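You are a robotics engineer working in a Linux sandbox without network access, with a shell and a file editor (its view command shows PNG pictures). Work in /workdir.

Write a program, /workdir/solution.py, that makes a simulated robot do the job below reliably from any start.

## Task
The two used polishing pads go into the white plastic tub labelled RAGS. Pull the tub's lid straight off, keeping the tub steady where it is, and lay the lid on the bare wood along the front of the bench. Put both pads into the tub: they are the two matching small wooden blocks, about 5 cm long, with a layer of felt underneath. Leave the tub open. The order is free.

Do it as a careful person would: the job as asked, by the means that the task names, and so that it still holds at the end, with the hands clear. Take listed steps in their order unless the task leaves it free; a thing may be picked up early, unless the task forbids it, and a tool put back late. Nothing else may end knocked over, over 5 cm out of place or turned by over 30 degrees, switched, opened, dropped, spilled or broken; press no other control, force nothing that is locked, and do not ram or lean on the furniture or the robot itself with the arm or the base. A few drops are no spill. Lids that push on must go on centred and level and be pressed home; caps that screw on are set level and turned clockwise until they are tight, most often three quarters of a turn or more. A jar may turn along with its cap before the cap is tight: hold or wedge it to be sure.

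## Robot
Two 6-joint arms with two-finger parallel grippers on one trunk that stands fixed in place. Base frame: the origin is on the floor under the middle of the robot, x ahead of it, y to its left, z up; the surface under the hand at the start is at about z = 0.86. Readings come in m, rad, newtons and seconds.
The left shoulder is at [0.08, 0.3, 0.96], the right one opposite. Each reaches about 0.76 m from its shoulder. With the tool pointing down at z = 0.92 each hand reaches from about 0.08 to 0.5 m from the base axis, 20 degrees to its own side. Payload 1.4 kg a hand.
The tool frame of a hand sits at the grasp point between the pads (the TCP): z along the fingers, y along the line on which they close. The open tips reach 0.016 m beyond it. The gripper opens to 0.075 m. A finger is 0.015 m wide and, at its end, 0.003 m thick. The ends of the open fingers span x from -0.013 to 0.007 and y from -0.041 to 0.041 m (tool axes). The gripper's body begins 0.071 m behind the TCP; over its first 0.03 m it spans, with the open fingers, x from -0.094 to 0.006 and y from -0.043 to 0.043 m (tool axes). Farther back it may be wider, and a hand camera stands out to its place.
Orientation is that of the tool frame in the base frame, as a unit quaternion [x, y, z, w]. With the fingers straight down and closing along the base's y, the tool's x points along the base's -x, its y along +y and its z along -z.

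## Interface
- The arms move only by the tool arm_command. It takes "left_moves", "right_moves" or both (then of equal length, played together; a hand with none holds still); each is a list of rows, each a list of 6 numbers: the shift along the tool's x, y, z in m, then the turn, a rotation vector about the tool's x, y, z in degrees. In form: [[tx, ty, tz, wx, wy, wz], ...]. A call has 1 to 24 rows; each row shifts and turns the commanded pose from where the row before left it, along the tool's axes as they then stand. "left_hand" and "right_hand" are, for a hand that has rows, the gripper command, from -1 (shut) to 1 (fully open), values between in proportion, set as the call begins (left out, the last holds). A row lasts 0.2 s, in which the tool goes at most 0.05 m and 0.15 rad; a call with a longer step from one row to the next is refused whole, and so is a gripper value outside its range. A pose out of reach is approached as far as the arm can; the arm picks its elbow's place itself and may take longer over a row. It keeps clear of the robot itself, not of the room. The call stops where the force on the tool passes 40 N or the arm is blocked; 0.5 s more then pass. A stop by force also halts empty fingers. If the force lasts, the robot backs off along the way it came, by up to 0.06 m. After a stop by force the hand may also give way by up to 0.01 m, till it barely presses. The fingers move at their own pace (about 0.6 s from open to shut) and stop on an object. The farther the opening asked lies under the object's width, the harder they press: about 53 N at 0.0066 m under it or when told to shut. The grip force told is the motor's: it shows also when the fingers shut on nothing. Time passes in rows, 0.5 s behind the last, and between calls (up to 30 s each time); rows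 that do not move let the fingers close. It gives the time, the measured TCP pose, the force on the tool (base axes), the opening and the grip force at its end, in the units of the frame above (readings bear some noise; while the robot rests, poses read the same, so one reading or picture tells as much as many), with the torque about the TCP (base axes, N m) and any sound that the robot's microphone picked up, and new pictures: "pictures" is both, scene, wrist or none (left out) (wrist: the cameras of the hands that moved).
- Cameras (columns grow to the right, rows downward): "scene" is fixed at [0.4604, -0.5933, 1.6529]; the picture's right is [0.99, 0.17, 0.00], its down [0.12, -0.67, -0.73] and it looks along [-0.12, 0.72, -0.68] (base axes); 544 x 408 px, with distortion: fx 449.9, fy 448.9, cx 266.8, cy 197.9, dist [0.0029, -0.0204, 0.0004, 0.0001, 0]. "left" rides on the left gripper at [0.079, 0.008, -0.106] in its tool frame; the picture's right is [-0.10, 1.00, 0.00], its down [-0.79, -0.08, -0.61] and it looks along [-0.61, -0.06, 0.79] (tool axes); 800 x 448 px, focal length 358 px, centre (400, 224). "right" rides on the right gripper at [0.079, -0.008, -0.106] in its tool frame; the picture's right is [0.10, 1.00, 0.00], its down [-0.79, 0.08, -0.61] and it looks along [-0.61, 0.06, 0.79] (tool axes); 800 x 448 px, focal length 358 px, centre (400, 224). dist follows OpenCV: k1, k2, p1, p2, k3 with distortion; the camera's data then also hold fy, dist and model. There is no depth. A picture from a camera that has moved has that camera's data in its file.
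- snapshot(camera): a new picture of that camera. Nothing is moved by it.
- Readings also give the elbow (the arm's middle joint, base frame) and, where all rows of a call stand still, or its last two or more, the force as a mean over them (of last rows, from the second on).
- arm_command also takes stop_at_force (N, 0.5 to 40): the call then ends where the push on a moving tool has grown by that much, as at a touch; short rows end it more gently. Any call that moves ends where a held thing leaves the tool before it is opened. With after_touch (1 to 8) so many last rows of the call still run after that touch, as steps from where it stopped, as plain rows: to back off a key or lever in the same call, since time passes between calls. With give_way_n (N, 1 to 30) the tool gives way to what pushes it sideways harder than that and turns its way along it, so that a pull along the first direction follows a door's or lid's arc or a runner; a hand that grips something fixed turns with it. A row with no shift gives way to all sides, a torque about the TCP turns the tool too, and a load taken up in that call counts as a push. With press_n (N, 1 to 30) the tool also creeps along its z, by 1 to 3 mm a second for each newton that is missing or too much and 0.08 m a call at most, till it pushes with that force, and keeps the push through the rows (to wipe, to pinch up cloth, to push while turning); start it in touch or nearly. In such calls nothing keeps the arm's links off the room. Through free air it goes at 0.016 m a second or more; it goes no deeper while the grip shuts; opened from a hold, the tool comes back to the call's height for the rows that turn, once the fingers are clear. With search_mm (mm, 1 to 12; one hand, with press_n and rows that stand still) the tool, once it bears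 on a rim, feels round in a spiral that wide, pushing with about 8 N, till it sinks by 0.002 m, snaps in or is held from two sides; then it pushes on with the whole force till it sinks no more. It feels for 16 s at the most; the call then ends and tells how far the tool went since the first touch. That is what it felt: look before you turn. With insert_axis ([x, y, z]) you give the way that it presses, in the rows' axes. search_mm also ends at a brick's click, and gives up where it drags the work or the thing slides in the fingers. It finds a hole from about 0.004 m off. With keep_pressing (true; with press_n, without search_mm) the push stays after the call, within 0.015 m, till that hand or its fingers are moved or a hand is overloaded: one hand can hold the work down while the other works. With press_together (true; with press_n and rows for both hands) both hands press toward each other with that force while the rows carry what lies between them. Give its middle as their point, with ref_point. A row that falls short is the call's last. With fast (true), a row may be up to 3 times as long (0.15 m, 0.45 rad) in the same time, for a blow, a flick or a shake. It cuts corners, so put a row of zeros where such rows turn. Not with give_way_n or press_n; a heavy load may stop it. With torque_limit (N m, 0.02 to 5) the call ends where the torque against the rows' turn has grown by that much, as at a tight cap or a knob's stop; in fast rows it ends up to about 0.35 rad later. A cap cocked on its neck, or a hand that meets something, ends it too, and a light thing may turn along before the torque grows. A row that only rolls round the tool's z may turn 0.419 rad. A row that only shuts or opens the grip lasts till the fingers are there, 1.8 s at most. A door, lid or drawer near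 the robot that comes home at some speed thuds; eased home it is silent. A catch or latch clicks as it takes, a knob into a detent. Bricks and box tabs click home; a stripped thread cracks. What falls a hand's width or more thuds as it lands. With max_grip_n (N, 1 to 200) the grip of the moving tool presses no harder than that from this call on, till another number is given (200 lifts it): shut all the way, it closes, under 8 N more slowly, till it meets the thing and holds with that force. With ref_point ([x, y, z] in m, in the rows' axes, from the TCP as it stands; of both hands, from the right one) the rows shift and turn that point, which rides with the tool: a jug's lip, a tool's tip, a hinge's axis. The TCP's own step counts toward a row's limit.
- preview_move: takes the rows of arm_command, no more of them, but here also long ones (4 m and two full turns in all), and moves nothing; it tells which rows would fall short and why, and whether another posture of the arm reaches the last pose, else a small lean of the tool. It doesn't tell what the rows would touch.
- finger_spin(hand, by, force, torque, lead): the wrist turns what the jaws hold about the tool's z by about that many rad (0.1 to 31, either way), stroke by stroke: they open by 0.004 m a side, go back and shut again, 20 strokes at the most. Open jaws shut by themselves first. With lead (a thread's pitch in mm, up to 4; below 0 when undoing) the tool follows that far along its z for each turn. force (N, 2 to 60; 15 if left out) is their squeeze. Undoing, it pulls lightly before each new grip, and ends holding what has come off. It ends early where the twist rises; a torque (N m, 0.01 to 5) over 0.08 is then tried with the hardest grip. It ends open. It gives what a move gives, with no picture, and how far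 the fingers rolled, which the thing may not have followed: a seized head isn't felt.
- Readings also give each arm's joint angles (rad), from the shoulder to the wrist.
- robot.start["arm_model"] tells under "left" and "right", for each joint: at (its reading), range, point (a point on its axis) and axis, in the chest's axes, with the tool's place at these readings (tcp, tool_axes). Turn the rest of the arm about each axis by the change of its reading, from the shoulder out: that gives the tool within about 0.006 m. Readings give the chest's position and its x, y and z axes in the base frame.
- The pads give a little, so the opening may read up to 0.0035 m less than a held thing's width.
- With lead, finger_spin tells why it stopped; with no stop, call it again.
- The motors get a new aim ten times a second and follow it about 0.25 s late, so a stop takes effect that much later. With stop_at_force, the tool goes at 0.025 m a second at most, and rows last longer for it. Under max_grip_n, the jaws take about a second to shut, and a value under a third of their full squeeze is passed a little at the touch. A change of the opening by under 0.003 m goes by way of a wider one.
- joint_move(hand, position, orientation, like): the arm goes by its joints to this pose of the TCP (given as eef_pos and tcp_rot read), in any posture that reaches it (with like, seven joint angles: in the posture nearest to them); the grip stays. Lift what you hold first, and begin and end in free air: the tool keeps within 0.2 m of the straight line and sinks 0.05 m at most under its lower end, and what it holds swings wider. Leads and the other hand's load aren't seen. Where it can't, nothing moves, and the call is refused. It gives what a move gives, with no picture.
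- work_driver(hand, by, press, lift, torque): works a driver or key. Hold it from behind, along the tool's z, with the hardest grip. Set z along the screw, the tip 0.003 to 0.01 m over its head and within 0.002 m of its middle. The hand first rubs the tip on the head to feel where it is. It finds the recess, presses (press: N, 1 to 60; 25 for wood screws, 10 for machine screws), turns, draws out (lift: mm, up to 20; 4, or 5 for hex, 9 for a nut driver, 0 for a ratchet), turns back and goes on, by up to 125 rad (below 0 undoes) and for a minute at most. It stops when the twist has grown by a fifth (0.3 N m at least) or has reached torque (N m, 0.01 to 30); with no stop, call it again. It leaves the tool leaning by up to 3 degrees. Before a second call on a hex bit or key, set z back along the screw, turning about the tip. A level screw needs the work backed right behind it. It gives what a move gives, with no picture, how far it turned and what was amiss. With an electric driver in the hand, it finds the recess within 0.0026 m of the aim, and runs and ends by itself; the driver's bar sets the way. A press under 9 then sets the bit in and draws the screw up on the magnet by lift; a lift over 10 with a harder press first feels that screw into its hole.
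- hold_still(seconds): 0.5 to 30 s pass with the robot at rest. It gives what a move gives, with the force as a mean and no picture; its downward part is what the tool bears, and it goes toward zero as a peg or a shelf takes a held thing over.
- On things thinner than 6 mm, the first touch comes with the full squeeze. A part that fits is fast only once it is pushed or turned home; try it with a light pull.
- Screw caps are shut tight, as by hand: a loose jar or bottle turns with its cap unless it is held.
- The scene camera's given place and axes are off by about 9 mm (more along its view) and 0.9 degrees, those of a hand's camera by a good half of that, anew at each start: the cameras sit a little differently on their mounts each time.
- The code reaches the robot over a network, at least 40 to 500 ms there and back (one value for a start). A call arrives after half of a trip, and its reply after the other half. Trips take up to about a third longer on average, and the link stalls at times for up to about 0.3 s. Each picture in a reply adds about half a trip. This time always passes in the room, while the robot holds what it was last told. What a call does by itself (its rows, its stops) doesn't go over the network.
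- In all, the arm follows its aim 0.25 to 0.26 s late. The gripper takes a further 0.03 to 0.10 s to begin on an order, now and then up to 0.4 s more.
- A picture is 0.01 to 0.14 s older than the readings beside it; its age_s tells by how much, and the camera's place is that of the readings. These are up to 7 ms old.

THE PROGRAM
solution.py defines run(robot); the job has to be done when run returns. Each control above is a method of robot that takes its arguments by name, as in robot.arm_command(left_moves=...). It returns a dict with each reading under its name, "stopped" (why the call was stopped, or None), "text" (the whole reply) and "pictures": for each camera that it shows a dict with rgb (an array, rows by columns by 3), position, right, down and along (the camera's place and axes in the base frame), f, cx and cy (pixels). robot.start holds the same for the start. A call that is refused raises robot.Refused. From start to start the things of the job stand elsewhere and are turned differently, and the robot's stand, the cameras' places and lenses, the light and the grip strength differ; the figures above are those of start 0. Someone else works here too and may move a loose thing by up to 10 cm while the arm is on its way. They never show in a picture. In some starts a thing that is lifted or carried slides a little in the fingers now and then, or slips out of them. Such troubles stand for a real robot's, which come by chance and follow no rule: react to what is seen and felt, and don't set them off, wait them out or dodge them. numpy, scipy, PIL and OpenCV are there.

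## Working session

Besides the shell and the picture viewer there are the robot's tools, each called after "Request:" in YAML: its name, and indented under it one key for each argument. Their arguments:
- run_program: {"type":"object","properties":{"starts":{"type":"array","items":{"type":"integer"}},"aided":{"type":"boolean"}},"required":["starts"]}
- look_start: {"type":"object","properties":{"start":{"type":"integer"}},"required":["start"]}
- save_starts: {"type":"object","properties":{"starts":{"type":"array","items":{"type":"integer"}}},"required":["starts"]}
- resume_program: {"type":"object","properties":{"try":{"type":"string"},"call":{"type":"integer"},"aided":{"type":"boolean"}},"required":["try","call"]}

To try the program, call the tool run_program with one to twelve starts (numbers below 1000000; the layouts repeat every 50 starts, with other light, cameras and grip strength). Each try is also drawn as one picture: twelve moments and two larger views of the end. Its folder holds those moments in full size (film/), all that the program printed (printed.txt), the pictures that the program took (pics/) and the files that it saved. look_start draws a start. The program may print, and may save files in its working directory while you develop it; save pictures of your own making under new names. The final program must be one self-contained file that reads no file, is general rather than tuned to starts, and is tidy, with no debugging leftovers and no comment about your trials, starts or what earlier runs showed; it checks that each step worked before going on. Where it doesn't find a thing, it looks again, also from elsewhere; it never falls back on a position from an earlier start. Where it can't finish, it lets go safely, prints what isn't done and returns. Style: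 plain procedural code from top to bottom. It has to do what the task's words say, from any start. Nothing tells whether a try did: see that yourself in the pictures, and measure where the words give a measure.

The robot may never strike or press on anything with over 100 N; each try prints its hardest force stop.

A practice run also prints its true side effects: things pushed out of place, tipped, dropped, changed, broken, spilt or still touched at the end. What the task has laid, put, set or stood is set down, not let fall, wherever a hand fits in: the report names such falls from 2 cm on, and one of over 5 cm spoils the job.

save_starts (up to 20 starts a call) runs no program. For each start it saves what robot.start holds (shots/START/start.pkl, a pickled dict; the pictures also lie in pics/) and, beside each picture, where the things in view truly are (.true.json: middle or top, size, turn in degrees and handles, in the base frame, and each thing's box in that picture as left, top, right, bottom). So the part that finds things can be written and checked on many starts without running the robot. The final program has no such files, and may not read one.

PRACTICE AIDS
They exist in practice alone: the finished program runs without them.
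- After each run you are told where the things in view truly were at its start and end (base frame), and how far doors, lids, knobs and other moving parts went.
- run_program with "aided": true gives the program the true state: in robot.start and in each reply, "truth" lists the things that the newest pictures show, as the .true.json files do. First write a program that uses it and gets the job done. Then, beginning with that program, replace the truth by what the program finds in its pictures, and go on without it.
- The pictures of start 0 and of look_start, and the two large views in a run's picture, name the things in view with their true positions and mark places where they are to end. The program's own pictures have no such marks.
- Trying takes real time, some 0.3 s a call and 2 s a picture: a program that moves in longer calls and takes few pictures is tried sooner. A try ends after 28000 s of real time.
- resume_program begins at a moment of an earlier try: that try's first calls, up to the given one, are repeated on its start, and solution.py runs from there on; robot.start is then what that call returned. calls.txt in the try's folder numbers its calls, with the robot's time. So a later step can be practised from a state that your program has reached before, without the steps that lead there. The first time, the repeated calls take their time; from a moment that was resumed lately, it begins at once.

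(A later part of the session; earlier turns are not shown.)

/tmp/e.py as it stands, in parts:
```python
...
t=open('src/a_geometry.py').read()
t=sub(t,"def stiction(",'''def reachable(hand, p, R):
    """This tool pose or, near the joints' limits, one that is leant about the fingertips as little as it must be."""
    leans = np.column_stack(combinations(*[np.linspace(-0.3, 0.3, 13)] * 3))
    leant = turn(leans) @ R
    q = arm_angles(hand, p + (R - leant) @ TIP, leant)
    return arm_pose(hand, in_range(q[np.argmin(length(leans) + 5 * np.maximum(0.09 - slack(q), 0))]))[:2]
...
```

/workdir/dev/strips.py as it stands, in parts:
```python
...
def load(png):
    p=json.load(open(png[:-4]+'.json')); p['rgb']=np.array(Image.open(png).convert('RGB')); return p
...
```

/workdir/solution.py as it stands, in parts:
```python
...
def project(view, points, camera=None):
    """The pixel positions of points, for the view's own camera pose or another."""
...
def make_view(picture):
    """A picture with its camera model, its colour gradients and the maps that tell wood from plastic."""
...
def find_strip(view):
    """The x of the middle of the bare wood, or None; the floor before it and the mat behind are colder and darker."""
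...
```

View /workdir/runs/111_start295/film.png

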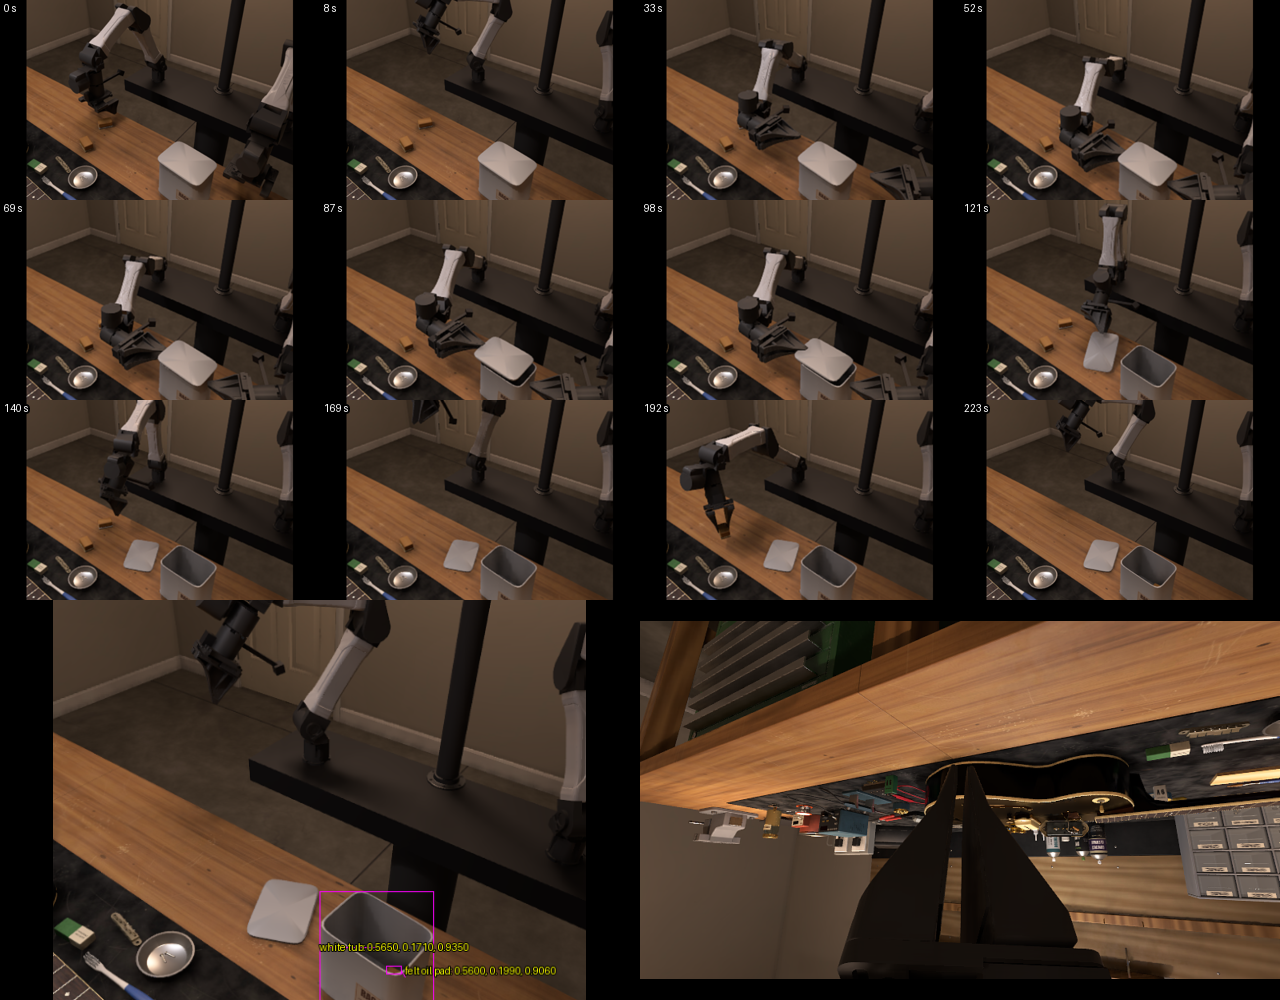

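View /workdir/runs/111_start292/film.png

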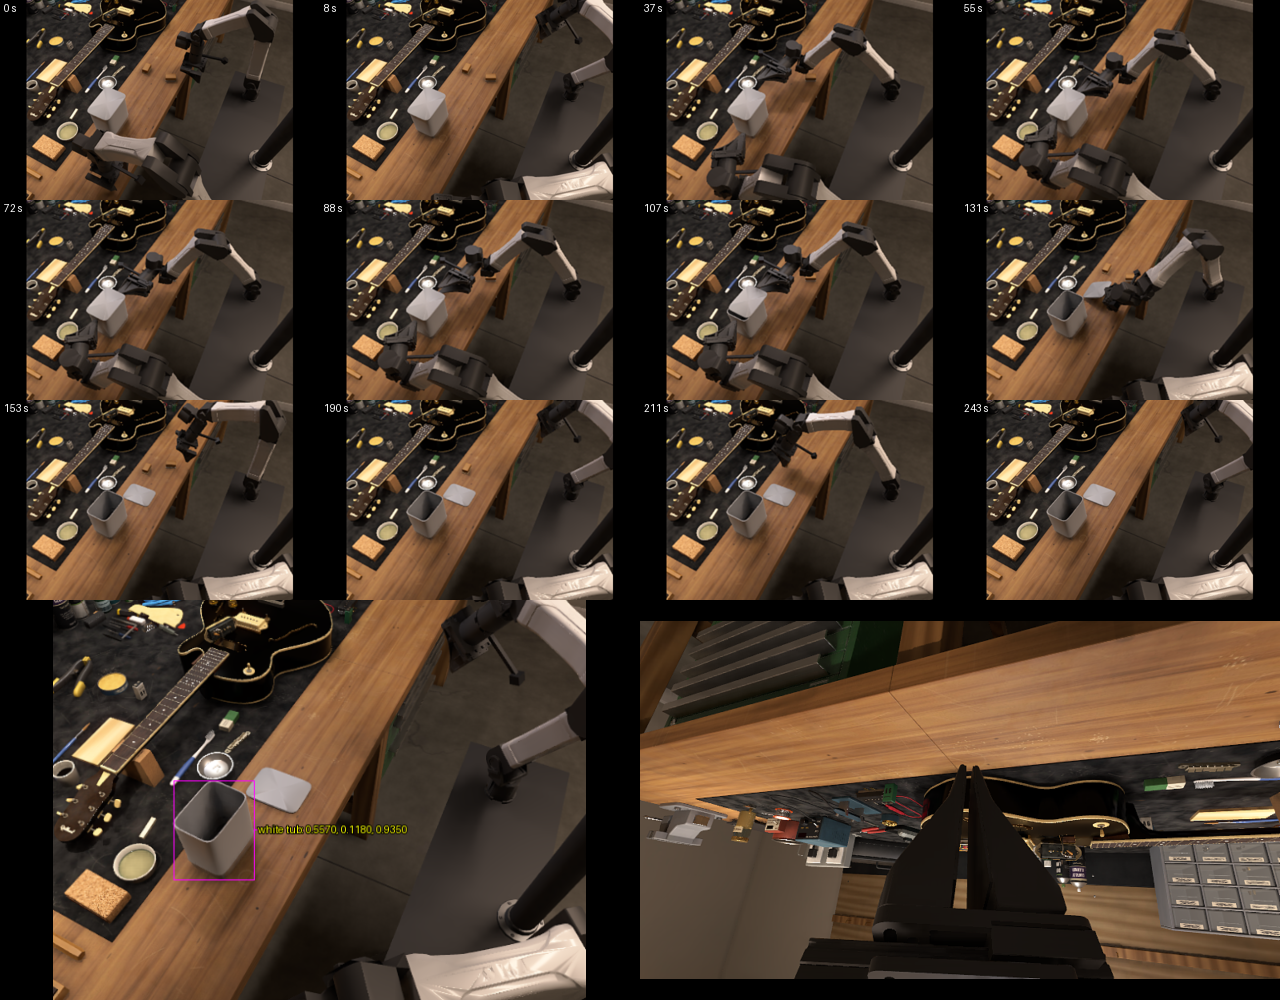

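```bash
cd /workdir && ls runs/111_start295/pics | tail -30; ls runs/111_start292/pics | tail -30
```

```text
019_left.json
019_left.png
020_right.json
020_right.png
077_right.json
077_right.png
093_scene.json
093_scene.png
095_right.json
095_right.png
098_right.json
098_right.png
100_right.json
100_right.png
107_right.json
107_right.png
117_scene.json
117_scene.png
119_right.json
119_right.png
122_right.json
122_right.png
124_right.json
124_right.png
131_right.json
131_right.png
139_scene.json
139_scene.png
141_right.json
141_right.png
019_left.json
019_left.png
020_right.json
020_right.png
079_right.json
079_right.png
092_scene.json
092_scene.png
094_right.json
094_right.png
097_right.json
097_right.png
100_right.json
100_right.png
107_right.json
107_right.png
117_scene.json
117_scene.png
119_right.json
119_right.png
122_right.json
122_right.png
124_right.json
124_right.png
131_right.json
131_right.png
138_scene.json
138_scene.png
140_right.json
140_right.png
```

```bash
cd /workdir && python3 - <<'E'
import json,glob
for s in (1030,1031,2000,2001):
    for f in sorted(glob.glob(f'shots/{s}/**/*scene*.true.json',recursive=True)):
        d=json.load(open(f))
        L=d if isinstance(d,list) else d.get('things',d)
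        print(s,[ (t.get('name') if isinstance(t,dict) else t) for t in L])
E
grep -n "^def " solution.py | head -120
```

```text
1030 ['white tub', 'felt oil pad', 'felt wax pad', 'white tub lid', 'sanding block', 'oil dish', 'third new fret', 'practice fingerboard', 'bone nut blank', 'fret hammer', 'D tuning key', 'pickup screw', 'steel screw dish', 'pickup screw', 'A tuning key', 'low E tuning key']
1031 ['white tub', 'bench front strip', 'felt oil pad', 'felt wax pad', 'white tub lid', 'guitar bridge', 'sanding block', 'oil dish', 'steel screw dish', 'green buffing compound bar', 'practice fingerboard', 'bone nut blank', 'old toothbrush', 'A tuning key']
2000 ['white tub', 'felt oil pad', 'felt wax pad', 'white tub lid', 'oil dish', 'sanding block', 'first new fret', 'bone nut blank', 'pickup screw', 'pickup screw', 'steel screw dish', 'practice fingerboard', 'D tuning key', 'A tuning key', 'fret hammer', 'low E tuning key']
2001 ['white tub', 'felt oil pad', 'felt wax pad', 'white tub lid', 'oil dish', 'sanding block', 'guitar bridge', 'first new fret', 'green buffing compound bar', 'bone nut blank', 'second new fret', 'steel screw dish', 'third new fret', 'practice fingerboard', 'D tuning key', 'A tuning key']
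56:def spin(axis, angle):
68:def turn(vector):
72:def turn_vector(R):
76:def heading(angle):
80:def wrap(angle, period=2 * np.pi):
84:def length(v):
88:def combinations(*values):
92:def attitude(azimuth, pitch, roll=0.0):
97:def place(p, R, points):
102:def on_bench(thing, height=0.0):
107:def outside(points, thing, half, corner):
116:def arm_pose(hand, q):
127:def arm_angles(hand, p, R):
144:def slack(q):
149:def in_range(q):
154:def reachable(hand, p, R):
162:def stiction(hand, q):
168:def joint_torques(hand, q, force):
180:def finger_points(opening):
190:def arm_spheres(hand, q, opening, load=()):
204:def room_gap(s, centres, radii):
215:def tub_gap(s, centres, radii, hollow=False):
223:def pads_gap(pads, centres, radii):
233:def tool_pose(s, hand):
237:def posture(s, hand):
241:def opening_of(s, hand):
245:def true_pose(s, hand):
251:def as_read(s, hand, p, R):
256:def aim_at(s, hand, p, R):
261:def listen(s, reply):
269:def lose_track(s, hands):
276:def play(s, paths, rest=1, openings=None, **limits):
298:def glide(s, goals, step=0.01, **options):
308:def shift_hand(s, hand, vector, step=0.01, **options):
312:def set_grip(s, hand, opening, rest=3, force=FULL_GRIP):
316:def settle(s, goals, step=0.008, tries=3, near=0.0015):
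338:def press(s, rests, forces):
347:def clearance(s, hand, q):
364:def route(s, hand, first, last):
384:def joint_path(hand, postures, step):
394:def travel(s, hand, p, R, step=0.035, **options):
403:def back_off(s, hand):
421:def forget_error(s, hand):
427:def park(s, hand):
447:def camera_pose(picture):
452:def project(view, points, camera=None):
461:def sample(image, pixels):
468:def in_sight(view, pixels):
475:def make_view(picture):
489:def hide_robot(s, view, own_hand, depth):
507:def hide_tub(view, tub):
517:def rounded_loop(half, corner, height, counts=(14, 9, 5)):
531:def prism_edges(eye, loops, body, heights, counts=(14, 9, 5)):
549:def tub_edges(eye, top):
554:def shut_tub_edges(eye):
558:def open_tub_edges(eye):
562:def lid_edges(eye):
566:def pad_edges(eye):
572:def finger_edges(opening):
588:def nudged(camera, step):
593:def edge_pixels(view, points, directions, camera):
600:def edge_strength(gx, gy, nx, ny):
606:def edge_profiles(view, pixels, normals, reach):
613:def nearest_edges(view, pixels, normals, reach):
623:def edge_jacobian(view, points, normals, camera):
630:def fit_camera(view, edges, camera, step, reaches, doubt):
650:def edge_maps(view, grain):
660:def edge_votes(maps, pixels, normals):
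667:def rough_fits(view, maps, edges, camera, reach, grain, rolls, shifts):
687:def camera_at(view, thing):
693:def standing_place(view, camera, height):
701:def outline_scores(view, maps, edges, places, yaw):
709:def search(view, edges, places, height, count=6):
737:def bench_grid(xs, ys):
741:def find_strip(view):
761:def wood_colour(s, view):
768:def lidlike(view, wood, places):
775:def padlike(view, wood, places):
785:def find_pads(s, view, places, least):
813:def shortfall(value, wanted):
818:def strain(s, hand, p, R, wanted):
823:def repitched(hold, pitch):
829:def wall(s, face):
834:def off_wall(s, hold, distance):
851:def best_hold(s, hand, face, shift, prises):
873:def plan_brace(s):
889:def other_pads(s, pad):
893:def plan_grasp(s, hand, pad, like=None):
917:def pad_view_pose(s, pad, grasp):
931:def tub_view_pose(s, hand, azimuth):
949:def plan_release(s, hand, load, width):
967:def lid_spheres(lid, p, R):
974:def lay_poses(spots, level, half, shift):
990:def not_bare(s, points):
1000:def plan_lay(s, hand, level, face, shift):
1023:def find_mount(s, hand):
1039:def hand_camera(s, hand, p, R):
1043:def take_view(s, camera, target=None):
1056:def sight(s, hand, view, edges, guesses, reach=0.02, shifts=0, again=False):
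1082:def seen_place(s, hand, relative):
1090:def note_error(s, hand, thing, relative):
1096:def nearby(thing, span):
1101:def sight_tub(s, hands, edges, span, least=TUB_SCORE, again=False):
1120:def tub_came_along(s, hand):
1127:def sight_pad(s, hand, pad, span):
1143:def strip_grid(s, step):
1147:def find_tub(s, view):
1165:def find_lid(s, view):
1174:def shift_scene(s, offset):
1183:def overlook(s, hand, aside):
1202:def overlooks(s):
1211:def look_for_tub(s):
1228:def look_over_bench(s):
1246:def missed_at(s, thing):
1254:def let_go(s, hand, opening):
1261:def take_hold(s, hand, name, width, open_to, force=FULL_GRIP):
1270:def check_hold(s):
1278:def brace_tub(s, plan):
1296:def squeeze(s, plan, rests, force):
1303:def feel_wall(s, hand, face):
```

```bash
cd /workdir && sed -n 1,55p solution.py && sed -n 445,490p solution.py && sed -n 735,760p solution.py && cat runs/111_start295/pics/139_scene.json
```

```text
"""Open the RAGS tub, lay its lid on the bare wood and put the two polishing pads into it.

The tub is wider than a gripper opens, so both hands steady it by pressing on opposite walls.
One of them eases the lid up from under its brim, takes it by its edge and lifts it off.
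Things are found by fitting their outlines to pictures; the same fits tell where the soft arms truly are.
The state of the job is kept in one namespace, s. Lengths are in m, angles in rad and forces in N.
"""
from collections import namedtuple
from contextlib import suppress
from itertools import chain
from types import SimpleNamespace

import cv2
import numpy as np
from scipy.spatial.transform import Rotation

UP = np.array([0.0, 0.0, 1.0])
BENCH = 0.86
STRIP_DEPTH = 0.24
NEAREST_STRIP = 0.44
TUB_HALF = np.array([0.064, 0.047])
TUB_HEIGHT = 0.15
RIM = BENCH + TUB_HEIGHT
LID_HALF = np.array([0.068, 0.050])
LID_THICKNESS = 0.007
PAD_SIZE = np.array([0.052, 0.032, 0.028])
TUB_SCORE = 0.38
ASKEW_SCORE = 0.32
LID_SCORE = 0.55
PAD_SCORE = 0.28

SIDE = {"left": 1, "right": -1}
OTHER = {"left": "right", "right": "left"}
FULL_OPENING = 0.075
EMPTY_OPENING = 0.0026
FULL_GRIP = 200
FINGER_POINTS = 28
FINGERTIP = 0.003
TIP = np.array([0.002, 0.0, 0.0155])
WRIST_TO_TCP = np.array([0.044, 0.0, 0.1663])
LINKS = np.array([0.264, 0.2523, 0.074])
ELBOW_BEND = 0.2404
JOINT_LOW = np.array([-2.5, -1.536, ELBOW_BEND + 0.2, -1.536, -1.536, -2.06])
JOINT_HIGH = np.array([2.5, 2.06, 3.05, 1.536, 1.536, 2.06])
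JOINT_STIFFNESS = np.array([80.0, 80.0, 80.0, 10.0, 10.0, 10.0])
JOINT_TORQUE = np.array([12.0, 12.0, 12.0, 1.9, 2.3, 2.0])


class Setback(Exception):
    """A step did not work out; the message says what was seen or felt."""


# ---------------------------------------------------------------- geometry




def camera_pose(picture):
    axes = np.column_stack([picture["right"], picture["down"], picture["along"]])
    return np.array(picture["position"], float), Rotation.from_matrix(axes).as_matrix()


def project(view, points, camera=None):
    """The pixel positions of points, for the view's own camera pose or another."""
    t, R = camera or view.camera
    local = (points - t) @ R
    flat = local[..., :2] / np.maximum(local[..., 2:], 0.01)
    r2 = np.minimum((flat ** 2).sum(-1, keepdims=True), 1.5)
    return flat * (1 + view.lens[0] * r2 + view.lens[1] * r2 ** 2) * view.focal + view.centre


def sample(image, pixels):
    """Bilinear image values at an array of pixel positions."""
    rows = np.asarray(pixels, np.float32).reshape(len(pixels), -1, 2)
    values = cv2.remap(image, rows, None, cv2.INTER_LINEAR, borderMode=cv2.BORDER_REPLICATE)
    return values.reshape(pixels.shape[:-1] + image.shape[2:])


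def in_sight(view, pixels):
    """Which pixel positions lie in the picture and aren't covered by the robot."""
    size = np.array(view.hidden.shape[::-1])
    whole = np.clip(pixels, 0, size - 1).astype(int)
    return ((pixels > 2) & (pixels < size - 3)).all(-1) & (view.hidden[whole[..., 1], whole[..., 0]] == 0)


def make_view(picture):
    """A picture with its camera model, its colour gradients and the maps that tell wood from plastic."""
    rgb = cv2.GaussianBlur(picture["rgb"].astype(np.float32), (0, 0), 0.9)
    red, green, blue = np.moveaxis(np.log(rgb + 5), -1, 0)
    yellow = green - blue
    tone = np.dstack([np.log(rgb + 25), 1.2 * yellow * rgb[..., 1] / (rgb[..., 1] + 12)])
    return SimpleNamespace(
        camera=camera_pose(picture), lens=picture.get("dist", (0, 0)),
        focal=np.array([picture["f"], picture.get("fy", picture["f"])]),
        centre=np.array([picture["cx"], picture["cy"]]),
        gx=cv2.Sobel(tone, cv2.CV_32F, 1, 0) / 8, gy=cv2.Sobel(tone, cv2.CV_32F, 0, 1) / 8,
        colour=np.dstack([yellow, red - blue, green]), hidden=np.zeros(yellow.shape, np.uint8))


def hide_robot(s, view, own_hand, depth):
    """Mark the pixels that are covered by parts of the robot nearer to the camera than depth."""


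def bench_grid(xs, ys):
    return np.column_stack(combinations(xs, ys, BENCH))


def find_strip(view):
    """The x of the middle of the bare wood, or None; the floor before it and the mat behind are colder and darker."""
    xs = np.arange(0.2, 0.9, 0.005)
    pixels = project(view, bench_grid(xs, np.arange(-0.6, 0.3, 0.01))).reshape(len(xs), -1, 2)
    seen, colours = in_sight(view, pixels), sample(view.colour, pixels)[..., [WARM, BRIGHT]]
    depth = round(STRIP_DEPTH / 0.005) + 1
    best = 0.09, None
    for first in range(4, len(xs) - depth - 3):
        rows = first + np.arange(depth)
        wood = (colours[rows] * seen[rows, :, None]).sum(0) / np.maximum(seen[rows].sum(0), 1)[:, None]
        contrast = 0
        for weight, edge, beyond in ((0.8, rows[:3], rows[:3] - 4), (1, rows[-3:], rows[-3:] + 4)):
            known = seen[edge].all(0) & seen[beyond].all(0)
            drop = (np.minimum(wood, colours[edge].mean(0)) - colours[beyond].mean(0)).min(-1)
            contrast += weight * np.maximum(drop[known], 0).sum() / (known.sum() + 40)
        if contrast > best[0]:
            best = contrast, xs[first - 1] + STRIP_DEPTH / 2
    return best[1]


{"position": [0.9913, 0.3904, 1.5475], "right": [-0.5914, 0.8064, 0.0], "down": [0.4577, 0.3357, -0.8233], "along": [-0.6639, -0.4869, -0.5676], "f": 558.3, "cx": 266.8, "cy": 197.9, "fy": 557.0, "dist": [0.0029, -0.0204, 0.0004, 0.0001, 0], "model": "radial", "age_s": 0.113}
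```

```bash
cd /workdir && cat > dev/lidmeasure.py <<'E'
import sys,glob,json
import numpy as np, cv2
from PIL import Image, ImageDraw
sys.path.insert(0,'/workdir')
import solution as S
ims=[]
for d in sys.argv[1:]:
    f=sorted(glob.glob(f'runs/{d}/pics/*_scene.png'))[-1]
    pic=json.load(open(f[:-4]+'.json')); pic['rgb']=np.array(Image.open(f).convert('RGB'))
    v=S.make_view(pic)
    mid=S.find_strip(v)
    xs=np.arange(0.30,0.80,0.001); ys=np.arange(0.45,-0.6,-0.001)
    X,Y=np.meshgrid(xs[::-1],ys,indexing='ij')
    P=np.stack([X,Y,np.full_like(X,0.863)],-1)
    px=S.project(v,P).astype(np.float32)
    top=cv2.remap(pic['rgb'],px,None,cv2.INTER_LINEAR)
    im=Image.fromarray(top); dr=ImageDraw.Draw(im)
    for x in (mid-0.12,mid+0.12):
        r=(xs[-1]-x)/0.001; dr.line([(0,r),(im.width,r)],fill=(0,255,0))
    dr.text((5,5),f'{d} strip middle {mid:.3f}  1px=1mm',fill=(255,255,0))
    ims.append(im)
m=Image.new('RGB',(ims[0].width,ims[0].height*len(ims)))
for i,im in enumerate(ims): m.paste(im,(0,i*im.height))
m.save('dev/lidmeasure.png')
E
python3 dev/lidmeasure.py 111_start292 111_start295
```

```text
(no output)
```

View /workdir/dev/lidmeasure.png

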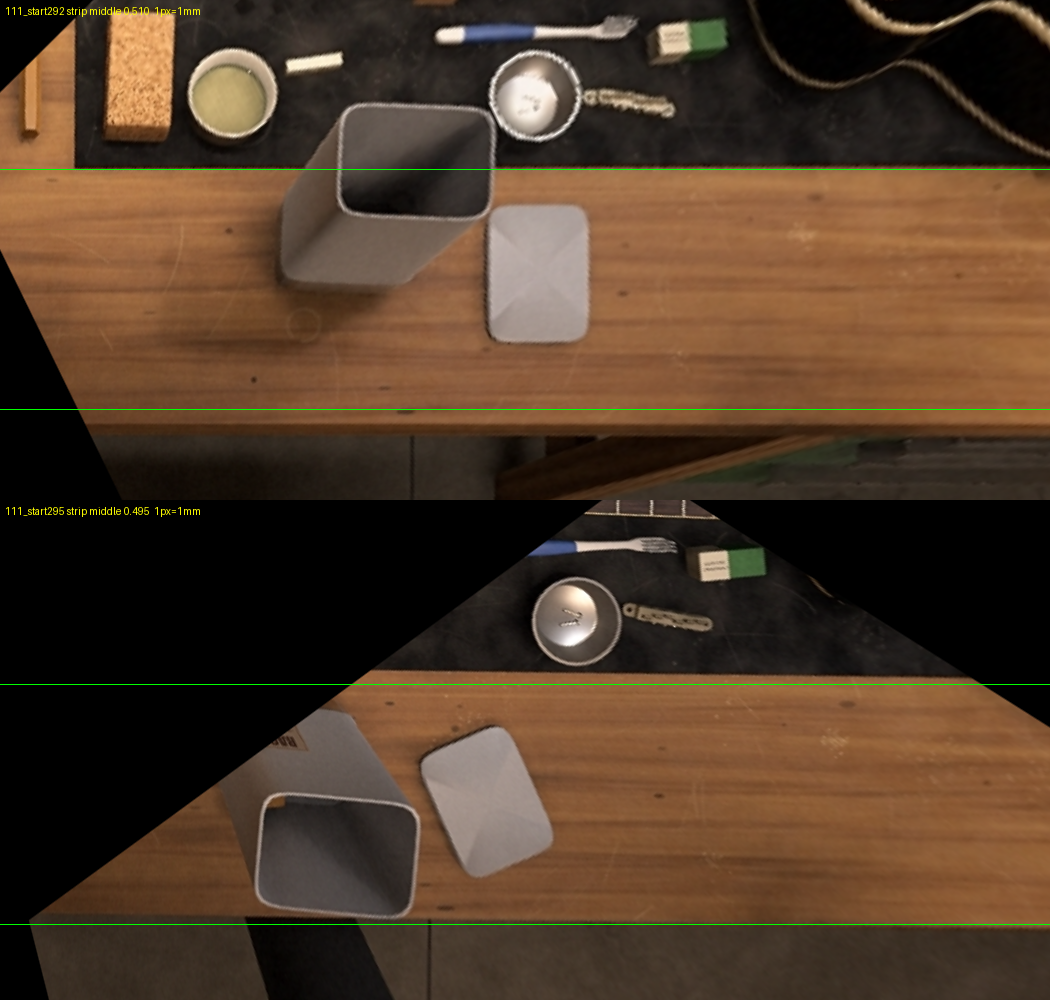

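Request:
run_program:
  starts: [296,297,298,299,321,307,315,308,306,345,300,301]

```text
start 296: the program ran to its end; ended at 515 s after 260 calls; force stops 0; side effects: none; picture: runs/112_start296/film.png
truly, at the start (base frame, m): white tub middle [0.558, 0.157, 0.935], turned -74.0 degrees; felt oil pad middle [0.451, 0.056, 0.874], turned 175.0 degrees; felt wax pad middle [0.446, -0.067, 0.874], turned 93.0 degrees; white tub lid middle [0.558, 0.157, 1.014], turned -74.0 degrees; oil dish middle [0.695, 0.38, 0.874], turned -90.0 degrees; bone nut blank middle [0.735, 0.295, 0.866], turned -82.0 degrees; sanding block middle [0.715, 0.47, 0.878], turned -2.0 degrees; steel screw dish middle [0.695, 0.085, 0.872], turned -90.0 degrees; D tuning key middle [0.799, 0.365, 0.905], turned to -0.0 degrees (shut 0.0, open 360.0); guitar bridge middle [0.695, -0.015, 0.869], turned -10.0 degrees; old toothbrush middle [0.765, 0.08, 0.871], turned -88.0 degrees; green buffing compound bar middle [0.753, -0.068, 0.871], turned -84.0 degrees; bass thumbwheel middle [0.811, -0.388, 0.971], turned to 0.0 degrees (shut 0.0, open 360.0)
truly, at the end (base frame, m): white tub middle [0.576, 0.126, 0.935], turned -71.0 degrees; bench front strip top [0.505, -0.45, 0.86], turned -90.0 degrees; felt wax pad middle [0.576, 0.12, 0.906], turned 140.0 degrees; white tub lid middle [0.517, 0.335, 0.863], turned -71.0 degrees
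truly, parts that move: D tuning key turns from 0 (shut) to 360 (open) degrees: -0 at the start, -0 to -0 on the way, -0 at the end; bass thumbwheel turns from 0 (shut) to 360 (open) degrees: 0 at the start, 0 to 0 on the way, 0 at the end; pickup selector switch turns from -22 (shut) to 22 (open) degrees: -0 at the start, -0 to -0 on the way, -0 at the end; low E tuning key turns from 0 (shut) to 360 (open) degrees: -0 at the start, -0 to -0 on the way, -0 at the end; A tuning key turns from 0 (shut) to 360 (open) degrees: -0 at the start, -0 to -0 on the way, -0 at the end; first new fret slides from 0 (shut) to 2 (open) mm: 0 at the start, 0 to 0 on the way, 0 at the end; high E tuning key turns from 0 (shut) to 360 (open) degrees: 0 at the start, 0 to 0 on the way, 0 at the end
Setback: the fingers are sliding on the tub's walls.
Setback: the right hand did not get hold of the lid.
Setback: the right hand did not get hold of the lid.

start 297: the program ran to its end; ended at 229 s after 116 calls; force stops 0; side effects: none; picture: runs/112_start297/film.png
truly, at the start (base frame, m): white tub middle [0.523, 0.136, 0.935], turned -92.0 degrees; felt oil pad middle [0.602, -0.102, 0.874], turned 80.0 degrees; felt wax pad middle [0.443, -0.077, 0.874], turned -57.0 degrees; white tub lid middle [0.523, 0.136, 1.014], turned -92.0 degrees; guitar bridge middle [0.695, -0.215, 0.869], turned -10.0 degrees; sanding block middle [0.715, 0.27, 0.878], turned -2.0 degrees; oil dish middle [0.695, 0.18, 0.874], turned -90.0 degrees; steel screw dish middle [0.695, -0.115, 0.872], turned -90.0 degrees; green buffing compound bar middle [0.753, -0.268, 0.871], turned -84.0 degrees; pickup selector switch middle [0.75, -0.384, 0.967], turned to -0.0 degrees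 (shut -22.0, open 22.0); bone nut blank middle [0.735, 0.095, 0.866], turned -82.0 degrees; fret hammer middle [0.775, 0.375, 0.87], turned 0.0 degrees; old toothbrush middle [0.765, -0.12, 0.871], turned -88.0 degrees; D tuning key middle [0.799, 0.165, 0.905], turned to -0.0 degrees (shut 0.0, open 360.0); A tuning key middle [0.799, 0.13, 0.914], turned to -0.0 degrees (shut 0.0, open 360.0)
truly, at the end (base frame, m): white tub middle [0.522, 0.14, 0.935], turned -92.0 degrees; bench front strip top [0.505, -0.65, 0.86], turned -90.0 degrees; felt wax pad middle [0.538, 0.157, 0.878], turned -61.0 degrees; white tub lid middle [0.522, -0.258, 0.863], turned -113.0 degrees
truly, parts that move: pickup selector switch turns from -22 (shut) to 22 (open) degrees: -0 at the start, -0 to -0 on the way, -0 at the end; D tuning key turns from 0 (shut) to 360 (open) degrees: -0 at the start, -0 to -0 on the way, -0 at the end; A tuning key turns from 0 (shut) to 360 (open) degrees: -0 at the start, -0 to -0 on the way, -0 at the end; low E tuning key turns from 0 (shut) to 360 (open) degrees: -0 at the start, -0 to -0 on the way, -0 at the end; high E tuning key turns from 0 (shut) to 360 (open) degrees: 0 at the start, 0 to 0 on the way, 0 at the end; bass thumbwheel turns from 0 (shut) to 360 (open) degrees: 0 at the start, 0 to 0 on the way, 0 at the end; first new fret slides from 0 (shut) to 2 (open) mm: 0 at the start, 0 to 0 on the way, 0 at the end; third new fret slides from 0 (shut) to 2 (open) mm: 0 at the start, 0 to 0 on the way, 0 at the end

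start 298: the program ran to its end; ended at 266 s after 125 calls; force stops 0; side effects: none; picture: runs/112_start298/film.png
truly, at the start (base frame, m): white tub middle [0.549, 0.162, 0.935], turned 93.0 degrees; felt oil pad middle [0.514, -0.084, 0.874], turned 59.0 degrees; felt wax pad middle [0.524, -0.276, 0.874], turned -69.0 degrees; white tub lid middle [0.549, 0.162, 1.014], turned 93.0 degrees; guitar bridge middle [0.695, -0.215, 0.869], turned -10.0 degrees; first new fret middle [0.667, 0.465, 0.894], slid to 0.0 (shut 0.0, open 0.002); sanding block middle [0.715, 0.27, 0.878], turned -2.0 degrees; oil dish middle [0.695, 0.18, 0.874], turned -90.0 degrees; second new fret middle [0.701, 0.465, 0.894], slid to 0.0 (shut 0.0, open 0.002); steel screw dish middle [0.695, -0.115, 0.872], turned -90.0 degrees; green buffing compound bar middle [0.753, -0.268, 0.871], turned -84.0 degrees; third new fret middle [0.733, 0.465, 0.894], slid to 0.0 (shut 0.0, open 0.002); practice fingerboard middle [0.745, 0.465, 0.875], turned -90.0 degrees; bone nut blank middle [0.735, 0.095, 0.866], turned -82.0 degrees; fret hammer middle [0.775, 0.375, 0.87], turned 0.0 degrees; old toothbrush middle [0.765, -0.12, 0.871], turned -88.0 degrees
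truly, at the end (base frame, m): white tub middle [0.549, 0.171, 0.935], turned 90.0 degrees; bench front strip top [0.505, -0.65, 0.86], turned -90.0 degrees; felt wax pad middle [0.567, 0.155, 0.878], turned 97.0 degrees; white tub lid middle [0.522, -0.432, 0.863], turned -5.0 degrees; first new fret middle [0.667, 0.465, 0.894], slid to 0.0 (shut 0.0, open 0.002)
truly, parts that move: first new fret slides from 0 (shut) to 2 (open) mm: 0 at the start, 0 to 0 on the way, 0 at the end; second new fret slides from 0 (shut) to 2 (open) mm: 0 at the start, 0 to 0 on the way, 0 at the end; third new fret slides from 0 (shut) to 2 (open) mm: 0 at the start, 0 to 0 on the way, 0 at the end; low E tuning key turns from 0 (shut) to 360 (open) degrees: -0 at the start, -0 to -0 on the way, -0 at the end; A tuning key turns from 0 (shut) to 360 (open) degrees: -0 at the start, -0 to -0 on the way, -0 at the end; D tuning key turns from 0 (shut) to 360 (open) degrees: -0 at the start, -0 to -0 on the way, -0 at the end; high E tuning key turns from 0 (shut) to 360 (open) degrees: 0 at the start, 0 to 0 on the way, 0 at the end; pickup selector switch turns from -22 (shut) to 22 (open) degrees: -0 at the start, -0 to -0 on the way, -0 at the end

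start 299: the program ran to its end; ended at 249 s after 121 calls; force stops 0; side effects: none; picture: runs/112_start299/film.png
truly, at the start (base frame, m): white tub middle [0.509, 0.016, 0.935], turned -175.0 degrees; bench front strip top [0.505, -0.6, 0.86], turned -90.0 degrees; felt oil pad middle [0.542, -0.21, 0.874], turned 6.0 degrees; felt wax pad middle [0.402, -0.233, 0.874], turned -62.0 degrees; white tub lid middle [0.509, 0.016, 1.014], turned -175.0 degrees; practice fingerboard middle [0.745, 0.515, 0.875], turned -90.0 degrees; guitar bridge middle [0.695, -0.165, 0.869], turned -10.0 degrees; pickup screw middle [0.688, -0.065, 0.869], turned -77.0 degrees
truly, at the end (base frame, m): white tub middle [0.513, 0.019, 0.935], turned -178.0 degrees; bench front strip top [0.505, -0.6, 0.86], turned -90.0 degrees; white tub lid middle [0.51, 0.302, 0.863], turned 134.0 degrees
truly, parts that move: pickup selector switch turns from -22 (shut) to 22 (open) degrees: -0 at the start, -0 to -0 on the way, -0 at the end; first new fret slides from 0 (shut) to 2 (open) mm: 0 at the start, 0 to 0 on the way, 0 at the end; A tuning key turns from 0 (shut) to 360 (open) degrees: -0 at the start, -0 to -0 on the way, -0 at the end; low E tuning key turns from 0 (shut) to 360 (open) degrees: -0 at the start, -0 to -0 on the way, -0 at the end; D tuning key turns from 0 (shut) to 360 (open) degrees: -0 at the start, -0 to -0 on the way, -0 at the end; bass thumbwheel turns from 0 (shut) to 360 (open) degrees: 0 at the start, 0 to 0 on the way, 0 at the end

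start 321: the program ran to its end; ended at 252 s after 119 calls; force stops 0; side effects: none; picture: runs/112_start321/film.png
truly, at the start (base frame, m): white tub middle [0.487, -0.035, 0.935], turned -140.0 degrees; bench front strip top [0.455, -0.7, 0.86], turned -90.0 degrees; felt oil pad middle [0.472, -0.2, 0.874], turned -175.0 degrees; felt wax pad middle [0.537, -0.166, 0.874], turned 92.0 degrees; guitar bridge middle [0.645, -0.265, 0.869], turned -10.0 degrees; pickup screw middle [0.638, -0.165, 0.869], turned -77.0 degrees; sanding block middle [0.665, 0.22, 0.878], turned -2.0 degrees; steel screw dish middle [0.645, -0.165, 0.872], turned -90.0 degrees; pickup screw middle [0.649, -0.168, 0.869], turned -109.0 degrees; green buffing compound bar middle [0.703, -0.318, 0.871], turned -84.0 degrees; white tub lid middle [0.487, -0.035, 1.014], turned -140.0 degrees; old toothbrush middle [0.715, -0.17, 0.871], turned -88.0 degrees
truly, at the end (base frame, m): white tub middle [0.489, -0.037, 0.935], turned -143.0 degrees; bench front strip top [0.455, -0.7, 0.86], turned -90.0 degrees; felt oil pad middle [0.481, -0.045, 0.878], turned -137.0 degrees; white tub lid middle [0.445, 0.181, 0.863], turned -102.0 degrees
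truly, parts that move: first new fret slides from 0 (shut) to 2 (open) mm: 0 at the start, 0 to 0 on the way, 0 at the end; second new fret slides from 0 (shut) to 2 (open) mm: 0 at the start, 0 to 0 on the way, 0 at the end; low E tuning key turns from 0 (shut) to 360 (open) degrees: -0 at the start, -0 to -0 on the way, -0 at the end; A tuning key turns from 0 (shut) to 360 (open) degrees: -0 at the start, -0 to -0 on the way, -0 at the end; D tuning key turns from 0 (shut) to 360 (open) degrees: -0 at the start, -0 to -0 on the way, -0 at the end; pickup selector switch turns from -22 (shut) to 22 (open) degrees: -0 at the start, -0 to -0 on the way, -0 at the end
Setback: the right camera does not show the pad where it was expected.

start 307: the program ran to its end; ended at 220 s after 102 calls; force stops 0; side effects: none; picture: runs/112_start307/film.png
truly, at the start (base frame, m): white tub middle [0.546, 0.117, 0.935], turned -87.0 degrees; felt oil pad middle [0.556, -0.212, 0.874], turned -128.0 degrees; felt wax pad middle [0.402, -0.102, 0.874], turned -49.0 degrees; white tub lid middle [0.546, 0.117, 1.014], turned -87.0 degrees; first new fret middle [0.667, 0.465, 0.894], slid to 0.0 (shut 0.0, open 0.002); sanding block middle [0.715, 0.27, 0.878], turned -2.0 degrees; oil dish middle [0.695, 0.18, 0.874], turned -90.0 degrees; steel screw dish middle [0.695, -0.115, 0.872], turned -90.0 degrees; practice fingerboard middle [0.745, 0.465, 0.875], turned -90.0 degrees; bone nut blank middle [0.735, 0.095, 0.866], turned -82.0 degrees; fret hammer middle [0.775, 0.375, 0.87], turned 0.0 degrees
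truly, at the end (base frame, m): white tub middle [0.546, 0.124, 0.935], turned -88.0 degrees; bench front strip top [0.505, -0.65, 0.86], turned -90.0 degrees; felt oil pad middle [0.554, 0.165, 0.89], turned -114.0 degrees; felt wax pad middle [0.57, 0.099, 0.89], turned 11.0 degrees; white tub lid middle [0.522, -0.359, 0.863], turned -180.0 degrees; first new fret middle [0.667, 0.465, 0.894], slid to 0.0 (shut 0.0, open 0.002)
truly, parts that move: first new fret slides from 0 (shut) to 2 (open) mm: 0 at the start, 0 to 0 on the way, 0 at the end; low E tuning key turns from 0 (shut) to 360 (open) degrees: -0 at the start, -0 to -0 on the way, -0 at the end; A tuning key turns from 0 (shut) to 360 (open) degrees: -0 at the start, -0 to -0 on the way, -0 at the end; D tuning key turns from 0 (shut) to 360 (open) degrees: -0 at the start, -0 to -0 on the way, -0 at the end; pickup selector switch turns from -22 (shut) to 22 (open) degrees: -0 at the start, -0 to -0 on the way, -0 at the end; second new fret slides from 0 (shut) to 2 (open) mm: 0 at the start, 0 to 0 on the way, 0 at the end; third new fret slides from 0 (shut) to 2 (open) mm: 0 at the start, 0 to 0 on the way, 0 at the end; bass thumbwheel turns from 0 (shut) to 360 (open) degrees: 0 at the start, 0 to 0 on the way, 0 at the end

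start 315: the program ran to its end; ended at 224 s after 111 calls; force stops 0; side effects: none; picture: runs/112_start315/film.png
truly, at the start (base frame, m): white tub middle [0.452, -0.003, 0.935], turned -33.0 degrees; felt oil pad middle [0.422, -0.263, 0.874], turned 90.0 degrees; felt wax pad middle [0.414, -0.135, 0.874], turned 145.0 degrees; sanding block middle [0.665, 0.27, 0.878], turned -2.0 degrees; oil dish middle [0.645, 0.18, 0.874], turned -90.0 degrees; white tub lid middle [0.452, -0.003, 1.014], turned -33.0 degrees; practice fingerboard middle [0.695, 0.465, 0.875], turned -90.0 degrees; guitar bridge middle [0.645, -0.215, 0.869], turned -10.0 degrees; bone nut blank middle [0.685, 0.095, 0.866], turned -82.0 degrees; fret hammer middle [0.725, 0.375, 0.87], turned 0.0 degrees; D tuning key middle [0.749, 0.165, 0.905], turned to -0.0 degrees (shut 0.0, open 360.0); steel screw dish middle [0.645, -0.115, 0.872], turned -90.0 degrees; A tuning key middle [0.749, 0.13, 0.914], turned to -0.0 degrees (shut 0.0, open 360.0); low E tuning key middle [0.749, 0.095, 0.922], turned to -0.0 degrees (shut 0.0, open 360.0)
truly, at the end (base frame, m): white tub middle [0.455, 0.005, 0.935], turned -30.0 degrees; bench front strip top [0.455, -0.65, 0.86], turned -90.0 degrees; felt wax pad middle [0.431, 0.017, 0.88], turned -82.0 degrees; white tub lid middle [0.457, 0.328, 0.863], turned -53.0 degrees
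truly, parts that move: D tuning key turns from 0 (shut) to 360 (open) degrees: -0 at the start, -0 to -0 on the way, -0 at the end; A tuning key turns from 0 (shut) to 360 (open) degrees: -0 at the start, -0 to -0 on the way, -0 at the end; low E tuning key turns from 0 (shut) to 360 (open) degrees: -0 at the start, -0 to -0 on the way, -0 at the end; first new fret slides from 0 (shut) to 2 (open) mm: 0 at the start, 0 to 0 on the way, 0 at the end; second new fret slides from 0 (shut) to 2 (open) mm: 0 at the start, 0 to 0 on the way, 0 at the end; pickup selector switch turns from -22 (shut) to 22 (open) degrees: -0 at the start, -0 to -0 on the way, -0 at the end

start 308: the program ran to its end; ended at 220 s after 111 calls; force stops 0; side effects: none; picture: runs/112_start308/film.png
truly, at the start (base frame, m): white tub middle [0.539, 0.138, 0.935], turned -141.0 degrees; felt oil pad middle [0.551, -0.169, 0.874], turned -137.0 degrees; felt wax pad middle [0.477, -0.147, 0.874], turned 161.0 degrees; white tub lid middle [0.539, 0.138, 1.014], turned -141.0 degrees; oil dish middle [0.695, 0.23, 0.874], turned -90.0 degrees; sanding block middle [0.715, 0.32, 0.878], turned -2.0 degrees; guitar bridge middle [0.695, -0.165, 0.869], turned -10.0 degrees; green buffing compound bar middle [0.753, -0.218, 0.871], turned -84.0 degrees; bone nut blank middle [0.735, 0.145, 0.866], turned -82.0 degrees; steel screw dish middle [0.695, -0.065, 0.872], turned -90.0 degrees; practice fingerboard middle [0.745, 0.515, 0.875], turned -90.0 degrees; D tuning key middle [0.799, 0.215, 0.905], turned to -0.0 degrees (shut 0.0, open 360.0); fret hammer middle [0.775, 0.425, 0.87], turned 0.0 degrees; A tuning key middle [0.799, 0.18, 0.914], turned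 to -0.0 degrees (shut 0.0, open 360.0); low E tuning key middle [0.799, 0.145, 0.922], turned to -0.0 degrees (shut 0.0, open 360.0); old toothbrush middle [0.765, -0.07, 0.871], turned -88.0 degrees
truly, at the end (base frame, m): white tub middle [0.542, 0.133, 0.935], turned -137.0 degrees; bench front strip top [0.505, -0.6, 0.86], turned -90.0 degrees; white tub lid middle [0.509, 0.334, 0.863], turned -84.0 degrees
truly, parts that move: D tuning key turns from 0 (shut) to 360 (open) degrees: -0 at the start, -0 to -0 on the way, -0 at the end; A tuning key turns from 0 (shut) to 360 (open) degrees: -0 at the start, -0 to -0 on the way, -0 at the end; low E tuning key turns from 0 (shut) to 360 (open) degrees: -0 at the start, -0 to -0 on the way, -0 at the end; first new fret slides from 0 (shut) to 2 (open) mm: 0 at the start, 0 to 0 on the way, 0 at the end; second new fret slides from 0 (shut) to 2 (open) mm: 0 at the start, 0 to 0 on the way, 0 at the end; third new fret slides from 0 (shut) to 2 (open) mm: 0 at the start, 0 to 0 on the way, 0 at the end; high E tuning key turns from 0 (shut) to 360 (open) degrees: 0 at the start, 0 to 0 on the way, 0 at the end; B tuning key turns from 0 (shut) to 360 (open) degrees: 0 at the start, 0 to 0 on the way, 0 at the end

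start 306: the program ran to its end; ended at 286 s after 123 calls; force stops 0; side effects: none; picture: runs/112_start306/film.png
truly, at the start (base frame, m): white tub middle [0.546, -0.062, 0.935], turned 10.0 degrees; felt oil pad middle [0.52, -0.186, 0.874], turned -160.0 degrees; felt wax pad middle [0.413, -0.148, 0.874], turned 69.0 degrees; white tub lid middle [0.546, -0.062, 1.014], turned 10.0 degrees; sanding block middle [0.715, 0.22, 0.878], turned -2.0 degrees; steel screw dish middle [0.695, -0.165, 0.872], turned -90.0 degrees; oil dish middle [0.695, 0.13, 0.874], turned -90.0 degrees; practice fingerboard middle [0.745, 0.415, 0.875], turned -90.0 degrees; fret hammer middle [0.775, 0.325, 0.87], turned 0.0 degrees; bone nut blank middle [0.735, 0.045, 0.866], turned -82.0 degrees
truly, at the end (base frame, m): white tub middle [0.552, -0.069, 0.935], turned 11.0 degrees; bench front strip top [0.505, -0.7, 0.86], turned -90.0 degrees; felt wax pad middle [0.536, -0.06, 0.878], turned 43.0 degrees; white tub lid middle [0.501, 0.124, 0.863], turned 92.0 degrees
truly, parts that move: high E tuning key turns from 0 (shut) to 360 (open) degrees: 0 at the start, 0 to 0 on the way, 0 at the end; first new fret slides from 0 (shut) to 2 (open) mm: 0 at the start, 0 to 0 on the way, 0 at the end; pickup selector switch turns from -22 (shut) to 22 (open) degrees: -0 at the start, -0 to -0 on the way, -0 at the end; low E tuning key turns from 0 (shut) to 360 (open) degrees: -0 at the start, -0 to -0 on the way, -0 at the end; A tuning key turns from 0 (shut) to 360 (open) degrees: -0 at the start, -0 to -0 on the way, -0 at the end; D tuning key turns from 0 (shut) to 360 (open) degrees: -0 at the start, -0 to -0 on the way, -0 at the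 end
Setback: the right hand did not get hold of the pad.

start 345: the program ran to its end; ended at 202 s after 104 calls; force stops 0; side effects: none; picture: runs/112_start345/film.png
truly, at the start (base frame, m): white tub middle [0.561, 0.164, 0.935], turned 85.0 degrees; felt oil pad middle [0.59, -0.22, 0.874], turned 71.0 degrees; felt wax pad middle [0.471, -0.249, 0.874], turned -35.0 degrees; white tub lid middle [0.561, 0.164, 1.014], turned 85.0 degrees; sanding block middle [0.715, 0.27, 0.878], turned -2.0 degrees; steel screw dish middle [0.695, -0.115, 0.872], turned -90.0 degrees
truly, at the end (base frame, m): white tub middle [0.562, 0.174, 0.935], turned 84.0 degrees; bench front strip top [0.505, -0.65, 0.86], turned -90.0 degrees
truly, parts that move: low E tuning key turns from 0 (shut) to 360 (open) degrees: -0 at the start, -0 to -0 on the way, -0 at the end; A tuning key turns from 0 (shut) to 360 (open) degrees: -0 at the start, -0 to -0 on the way, -0 at the end; D tuning key turns from 0 (shut) to 360 (open) degrees: -0 at the start, -0 to -0 on the way, -0 at the end; first new fret slides from 0 (shut) to 2 (open) mm: 0 at the start, 0 to 0 on the way, 0 at the end; second new fret slides from 0 (shut) to 2 (open) mm: 0 at the start, 0 to 0 on the way, 0 at the end; third new fret slides from 0 (shut) to 2 (open) mm: 0 at the start, 0 to 0 on the way, 0 at the end; pickup selector switch turns from -22 (shut) to 22 (open) degrees: -0 at the start, -0 to -0 on the way, -0 at the end; bass thumbwheel turns from 0 (shut) to 360 (open) degrees: 0 at the start, 0 to 0 on the way, 0 at the end

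start 300: the program ran to its end; ended at 215 s after 111 calls; force stops 0; side effects: none; picture: runs/112_start300/film.png
truly, at the start (base frame, m): white tub middle [0.524, 0.17, 0.935], turned -88.0 degrees; felt oil pad middle [0.523, -0.16, 0.874], turned 135.0 degrees; felt wax pad middle [0.426, -0.061, 0.874], turned 110.0 degrees; white tub lid middle [0.524, 0.17, 1.014], turned -88.0 degrees; oil dish middle [0.695, 0.23, 0.874], turned -90.0 degrees; sanding block middle [0.715, 0.32, 0.878], turned -2.0 degrees; guitar bridge middle [0.695, -0.165, 0.869], turned -10.0 degrees; bone nut blank middle [0.735, 0.145, 0.866], turned -82.0 degrees; steel screw dish middle [0.695, -0.065, 0.872], turned -90.0 degrees; practice fingerboard middle [0.745, 0.515, 0.875], turned -90.0 degrees; D tuning key middle [0.799, 0.215, 0.905], turned to -0.0 degrees (shut 0.0, open 360.0); A tuning key middle [0.799, 0.18, 0.914], turned to -0.0 degrees (shut 0.0, open 360.0); fret hammer middle [0.775, 0.425, 0.87], turned 0.0 degrees; low E tuning key middle [0.799, 0.145, 0.922], turned to -0.0 degrees (shut 0.0, open 360.0); old toothbrush middle [0.765, -0.07, 0.871], turned -88.0 degrees
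truly, at the end (base frame, m): white tub middle [0.528, 0.174, 0.935], turned -88.0 degrees; bench front strip top [0.505, -0.6, 0.86], turned -90.0 degrees; felt oil pad middle [0.523, 0.192, 0.88], turned 6.0 degrees; felt wax pad middle [0.519, 0.153, 0.89], turned 29.0 degrees; white tub lid middle [0.511, -0.318, 0.863], turned 178.0 degrees
truly, parts that move: D tuning key turns from 0 (shut) to 360 (open) degrees: -0 at the start, -0 to -0 on the way, -0 at the end; A tuning key turns from 0 (shut) to 360 (open) degrees: -0 at the start, -0 to -0 on the way, -0 at the end; low E tuning key turns from 0 (shut) to 360 (open) degrees: -0 at the start, -0 to -0 on the way, -0 at the end; pickup selector switch turns from -22 (shut) to 22 (open) degrees: -0 at the start, -0 to -0 on the way, -0 at the end; first new fret slides from 0 (shut) to 2 (open) mm: 0 at the start, 0 to 0 on the way, 0 at the end

start 301: the program ran to its end; ended at 220 s after 113 calls; force stops 0; side effects: none; picture: runs/112_start301/film.png
truly, at the start (base frame, m): white tub middle [0.504, 0.07, 0.935], turned -154.0 degrees; felt oil pad middle [0.55, -0.181, 0.874], turned -114.0 degrees; felt wax pad middle [0.471, -0.132, 0.874], turned 111.0 degrees; white tub lid middle [0.504, 0.07, 1.014], turned -154.0 degrees; oil dish middle [0.695, 0.23, 0.874], turned -90.0 degrees; sanding block middle [0.715, 0.32, 0.878], turned -2.0 degrees; guitar bridge middle [0.695, -0.165, 0.869], turned -10.0 degrees; green buffing compound bar middle [0.753, -0.218, 0.871], turned -84.0 degrees; bone nut blank middle [0.735, 0.145, 0.866], turned -82.0 degrees; steel screw dish middle [0.695, -0.065, 0.872], turned -90.0 degrees; practice fingerboard middle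 [0.745, 0.515, 0.875], turned -90.0 degrees; D tuning key middle [0.799, 0.215, 0.905], turned to -0.0 degrees (shut 0.0, open 360.0); fret hammer middle [0.775, 0.425, 0.87], turned 0.0 degrees; A tuning key middle [0.799, 0.18, 0.914], turned to -0.0 degrees (shut 0.0, open 360.0); low E tuning key middle [0.799, 0.145, 0.922], turned to -0.0 degrees (shut 0.0, open 360.0); old toothbrush middle [0.765, -0.07, 0.871], turned -88.0 degrees
truly, at the end (base frame, m): white tub middle [0.507, 0.065, 0.935], turned -156.0 degrees; bench front strip top [0.505, -0.6, 0.86], turned -90.0 degrees; felt oil pad middle [0.518, 0.076, 0.93], turned 102.0 degrees; felt wax pad middle [0.519, 0.065, 0.89], turned -18.0 degrees; white tub lid middle [0.51, 0.269, 0.863], turned -91.0 degrees
truly, parts that move: D tuning key turns from 0 (shut) to 360 (open) degrees: -0 at the start, -0 to -0 on the way, -0 at the end; A tuning key turns from 0 (shut) to 360 (open) degrees: -0 at the start, -0 to -0 on the way, -0 at the end; low E tuning key turns from 0 (shut) to 360 (open) degrees: -0 at the start, -0 to -0 on the way, -0 at the end; first new fret slides from 0 (shut) to 2 (open) mm: 0 at the start, 0 to 0 on the way, 0 at the end; second new fret slides from 0 (shut) to 2 (open) mm: 0 at the start, 0 to 0 on the way, 0 at the end; third new fret slides from 0 (shut) to 2 (open) mm: 0 at the start, 0 to 0 on the way, 0 at the end; pickup selector switch turns from -22 (shut) to 22 (open) degrees: -0 at the start, -0 to -0 on the way, -0 at the end; high E tuning key turns from 0 (shut) to 360 (open) degrees: 0 at the start, 0 to 0 on the way, 0 at the end
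```

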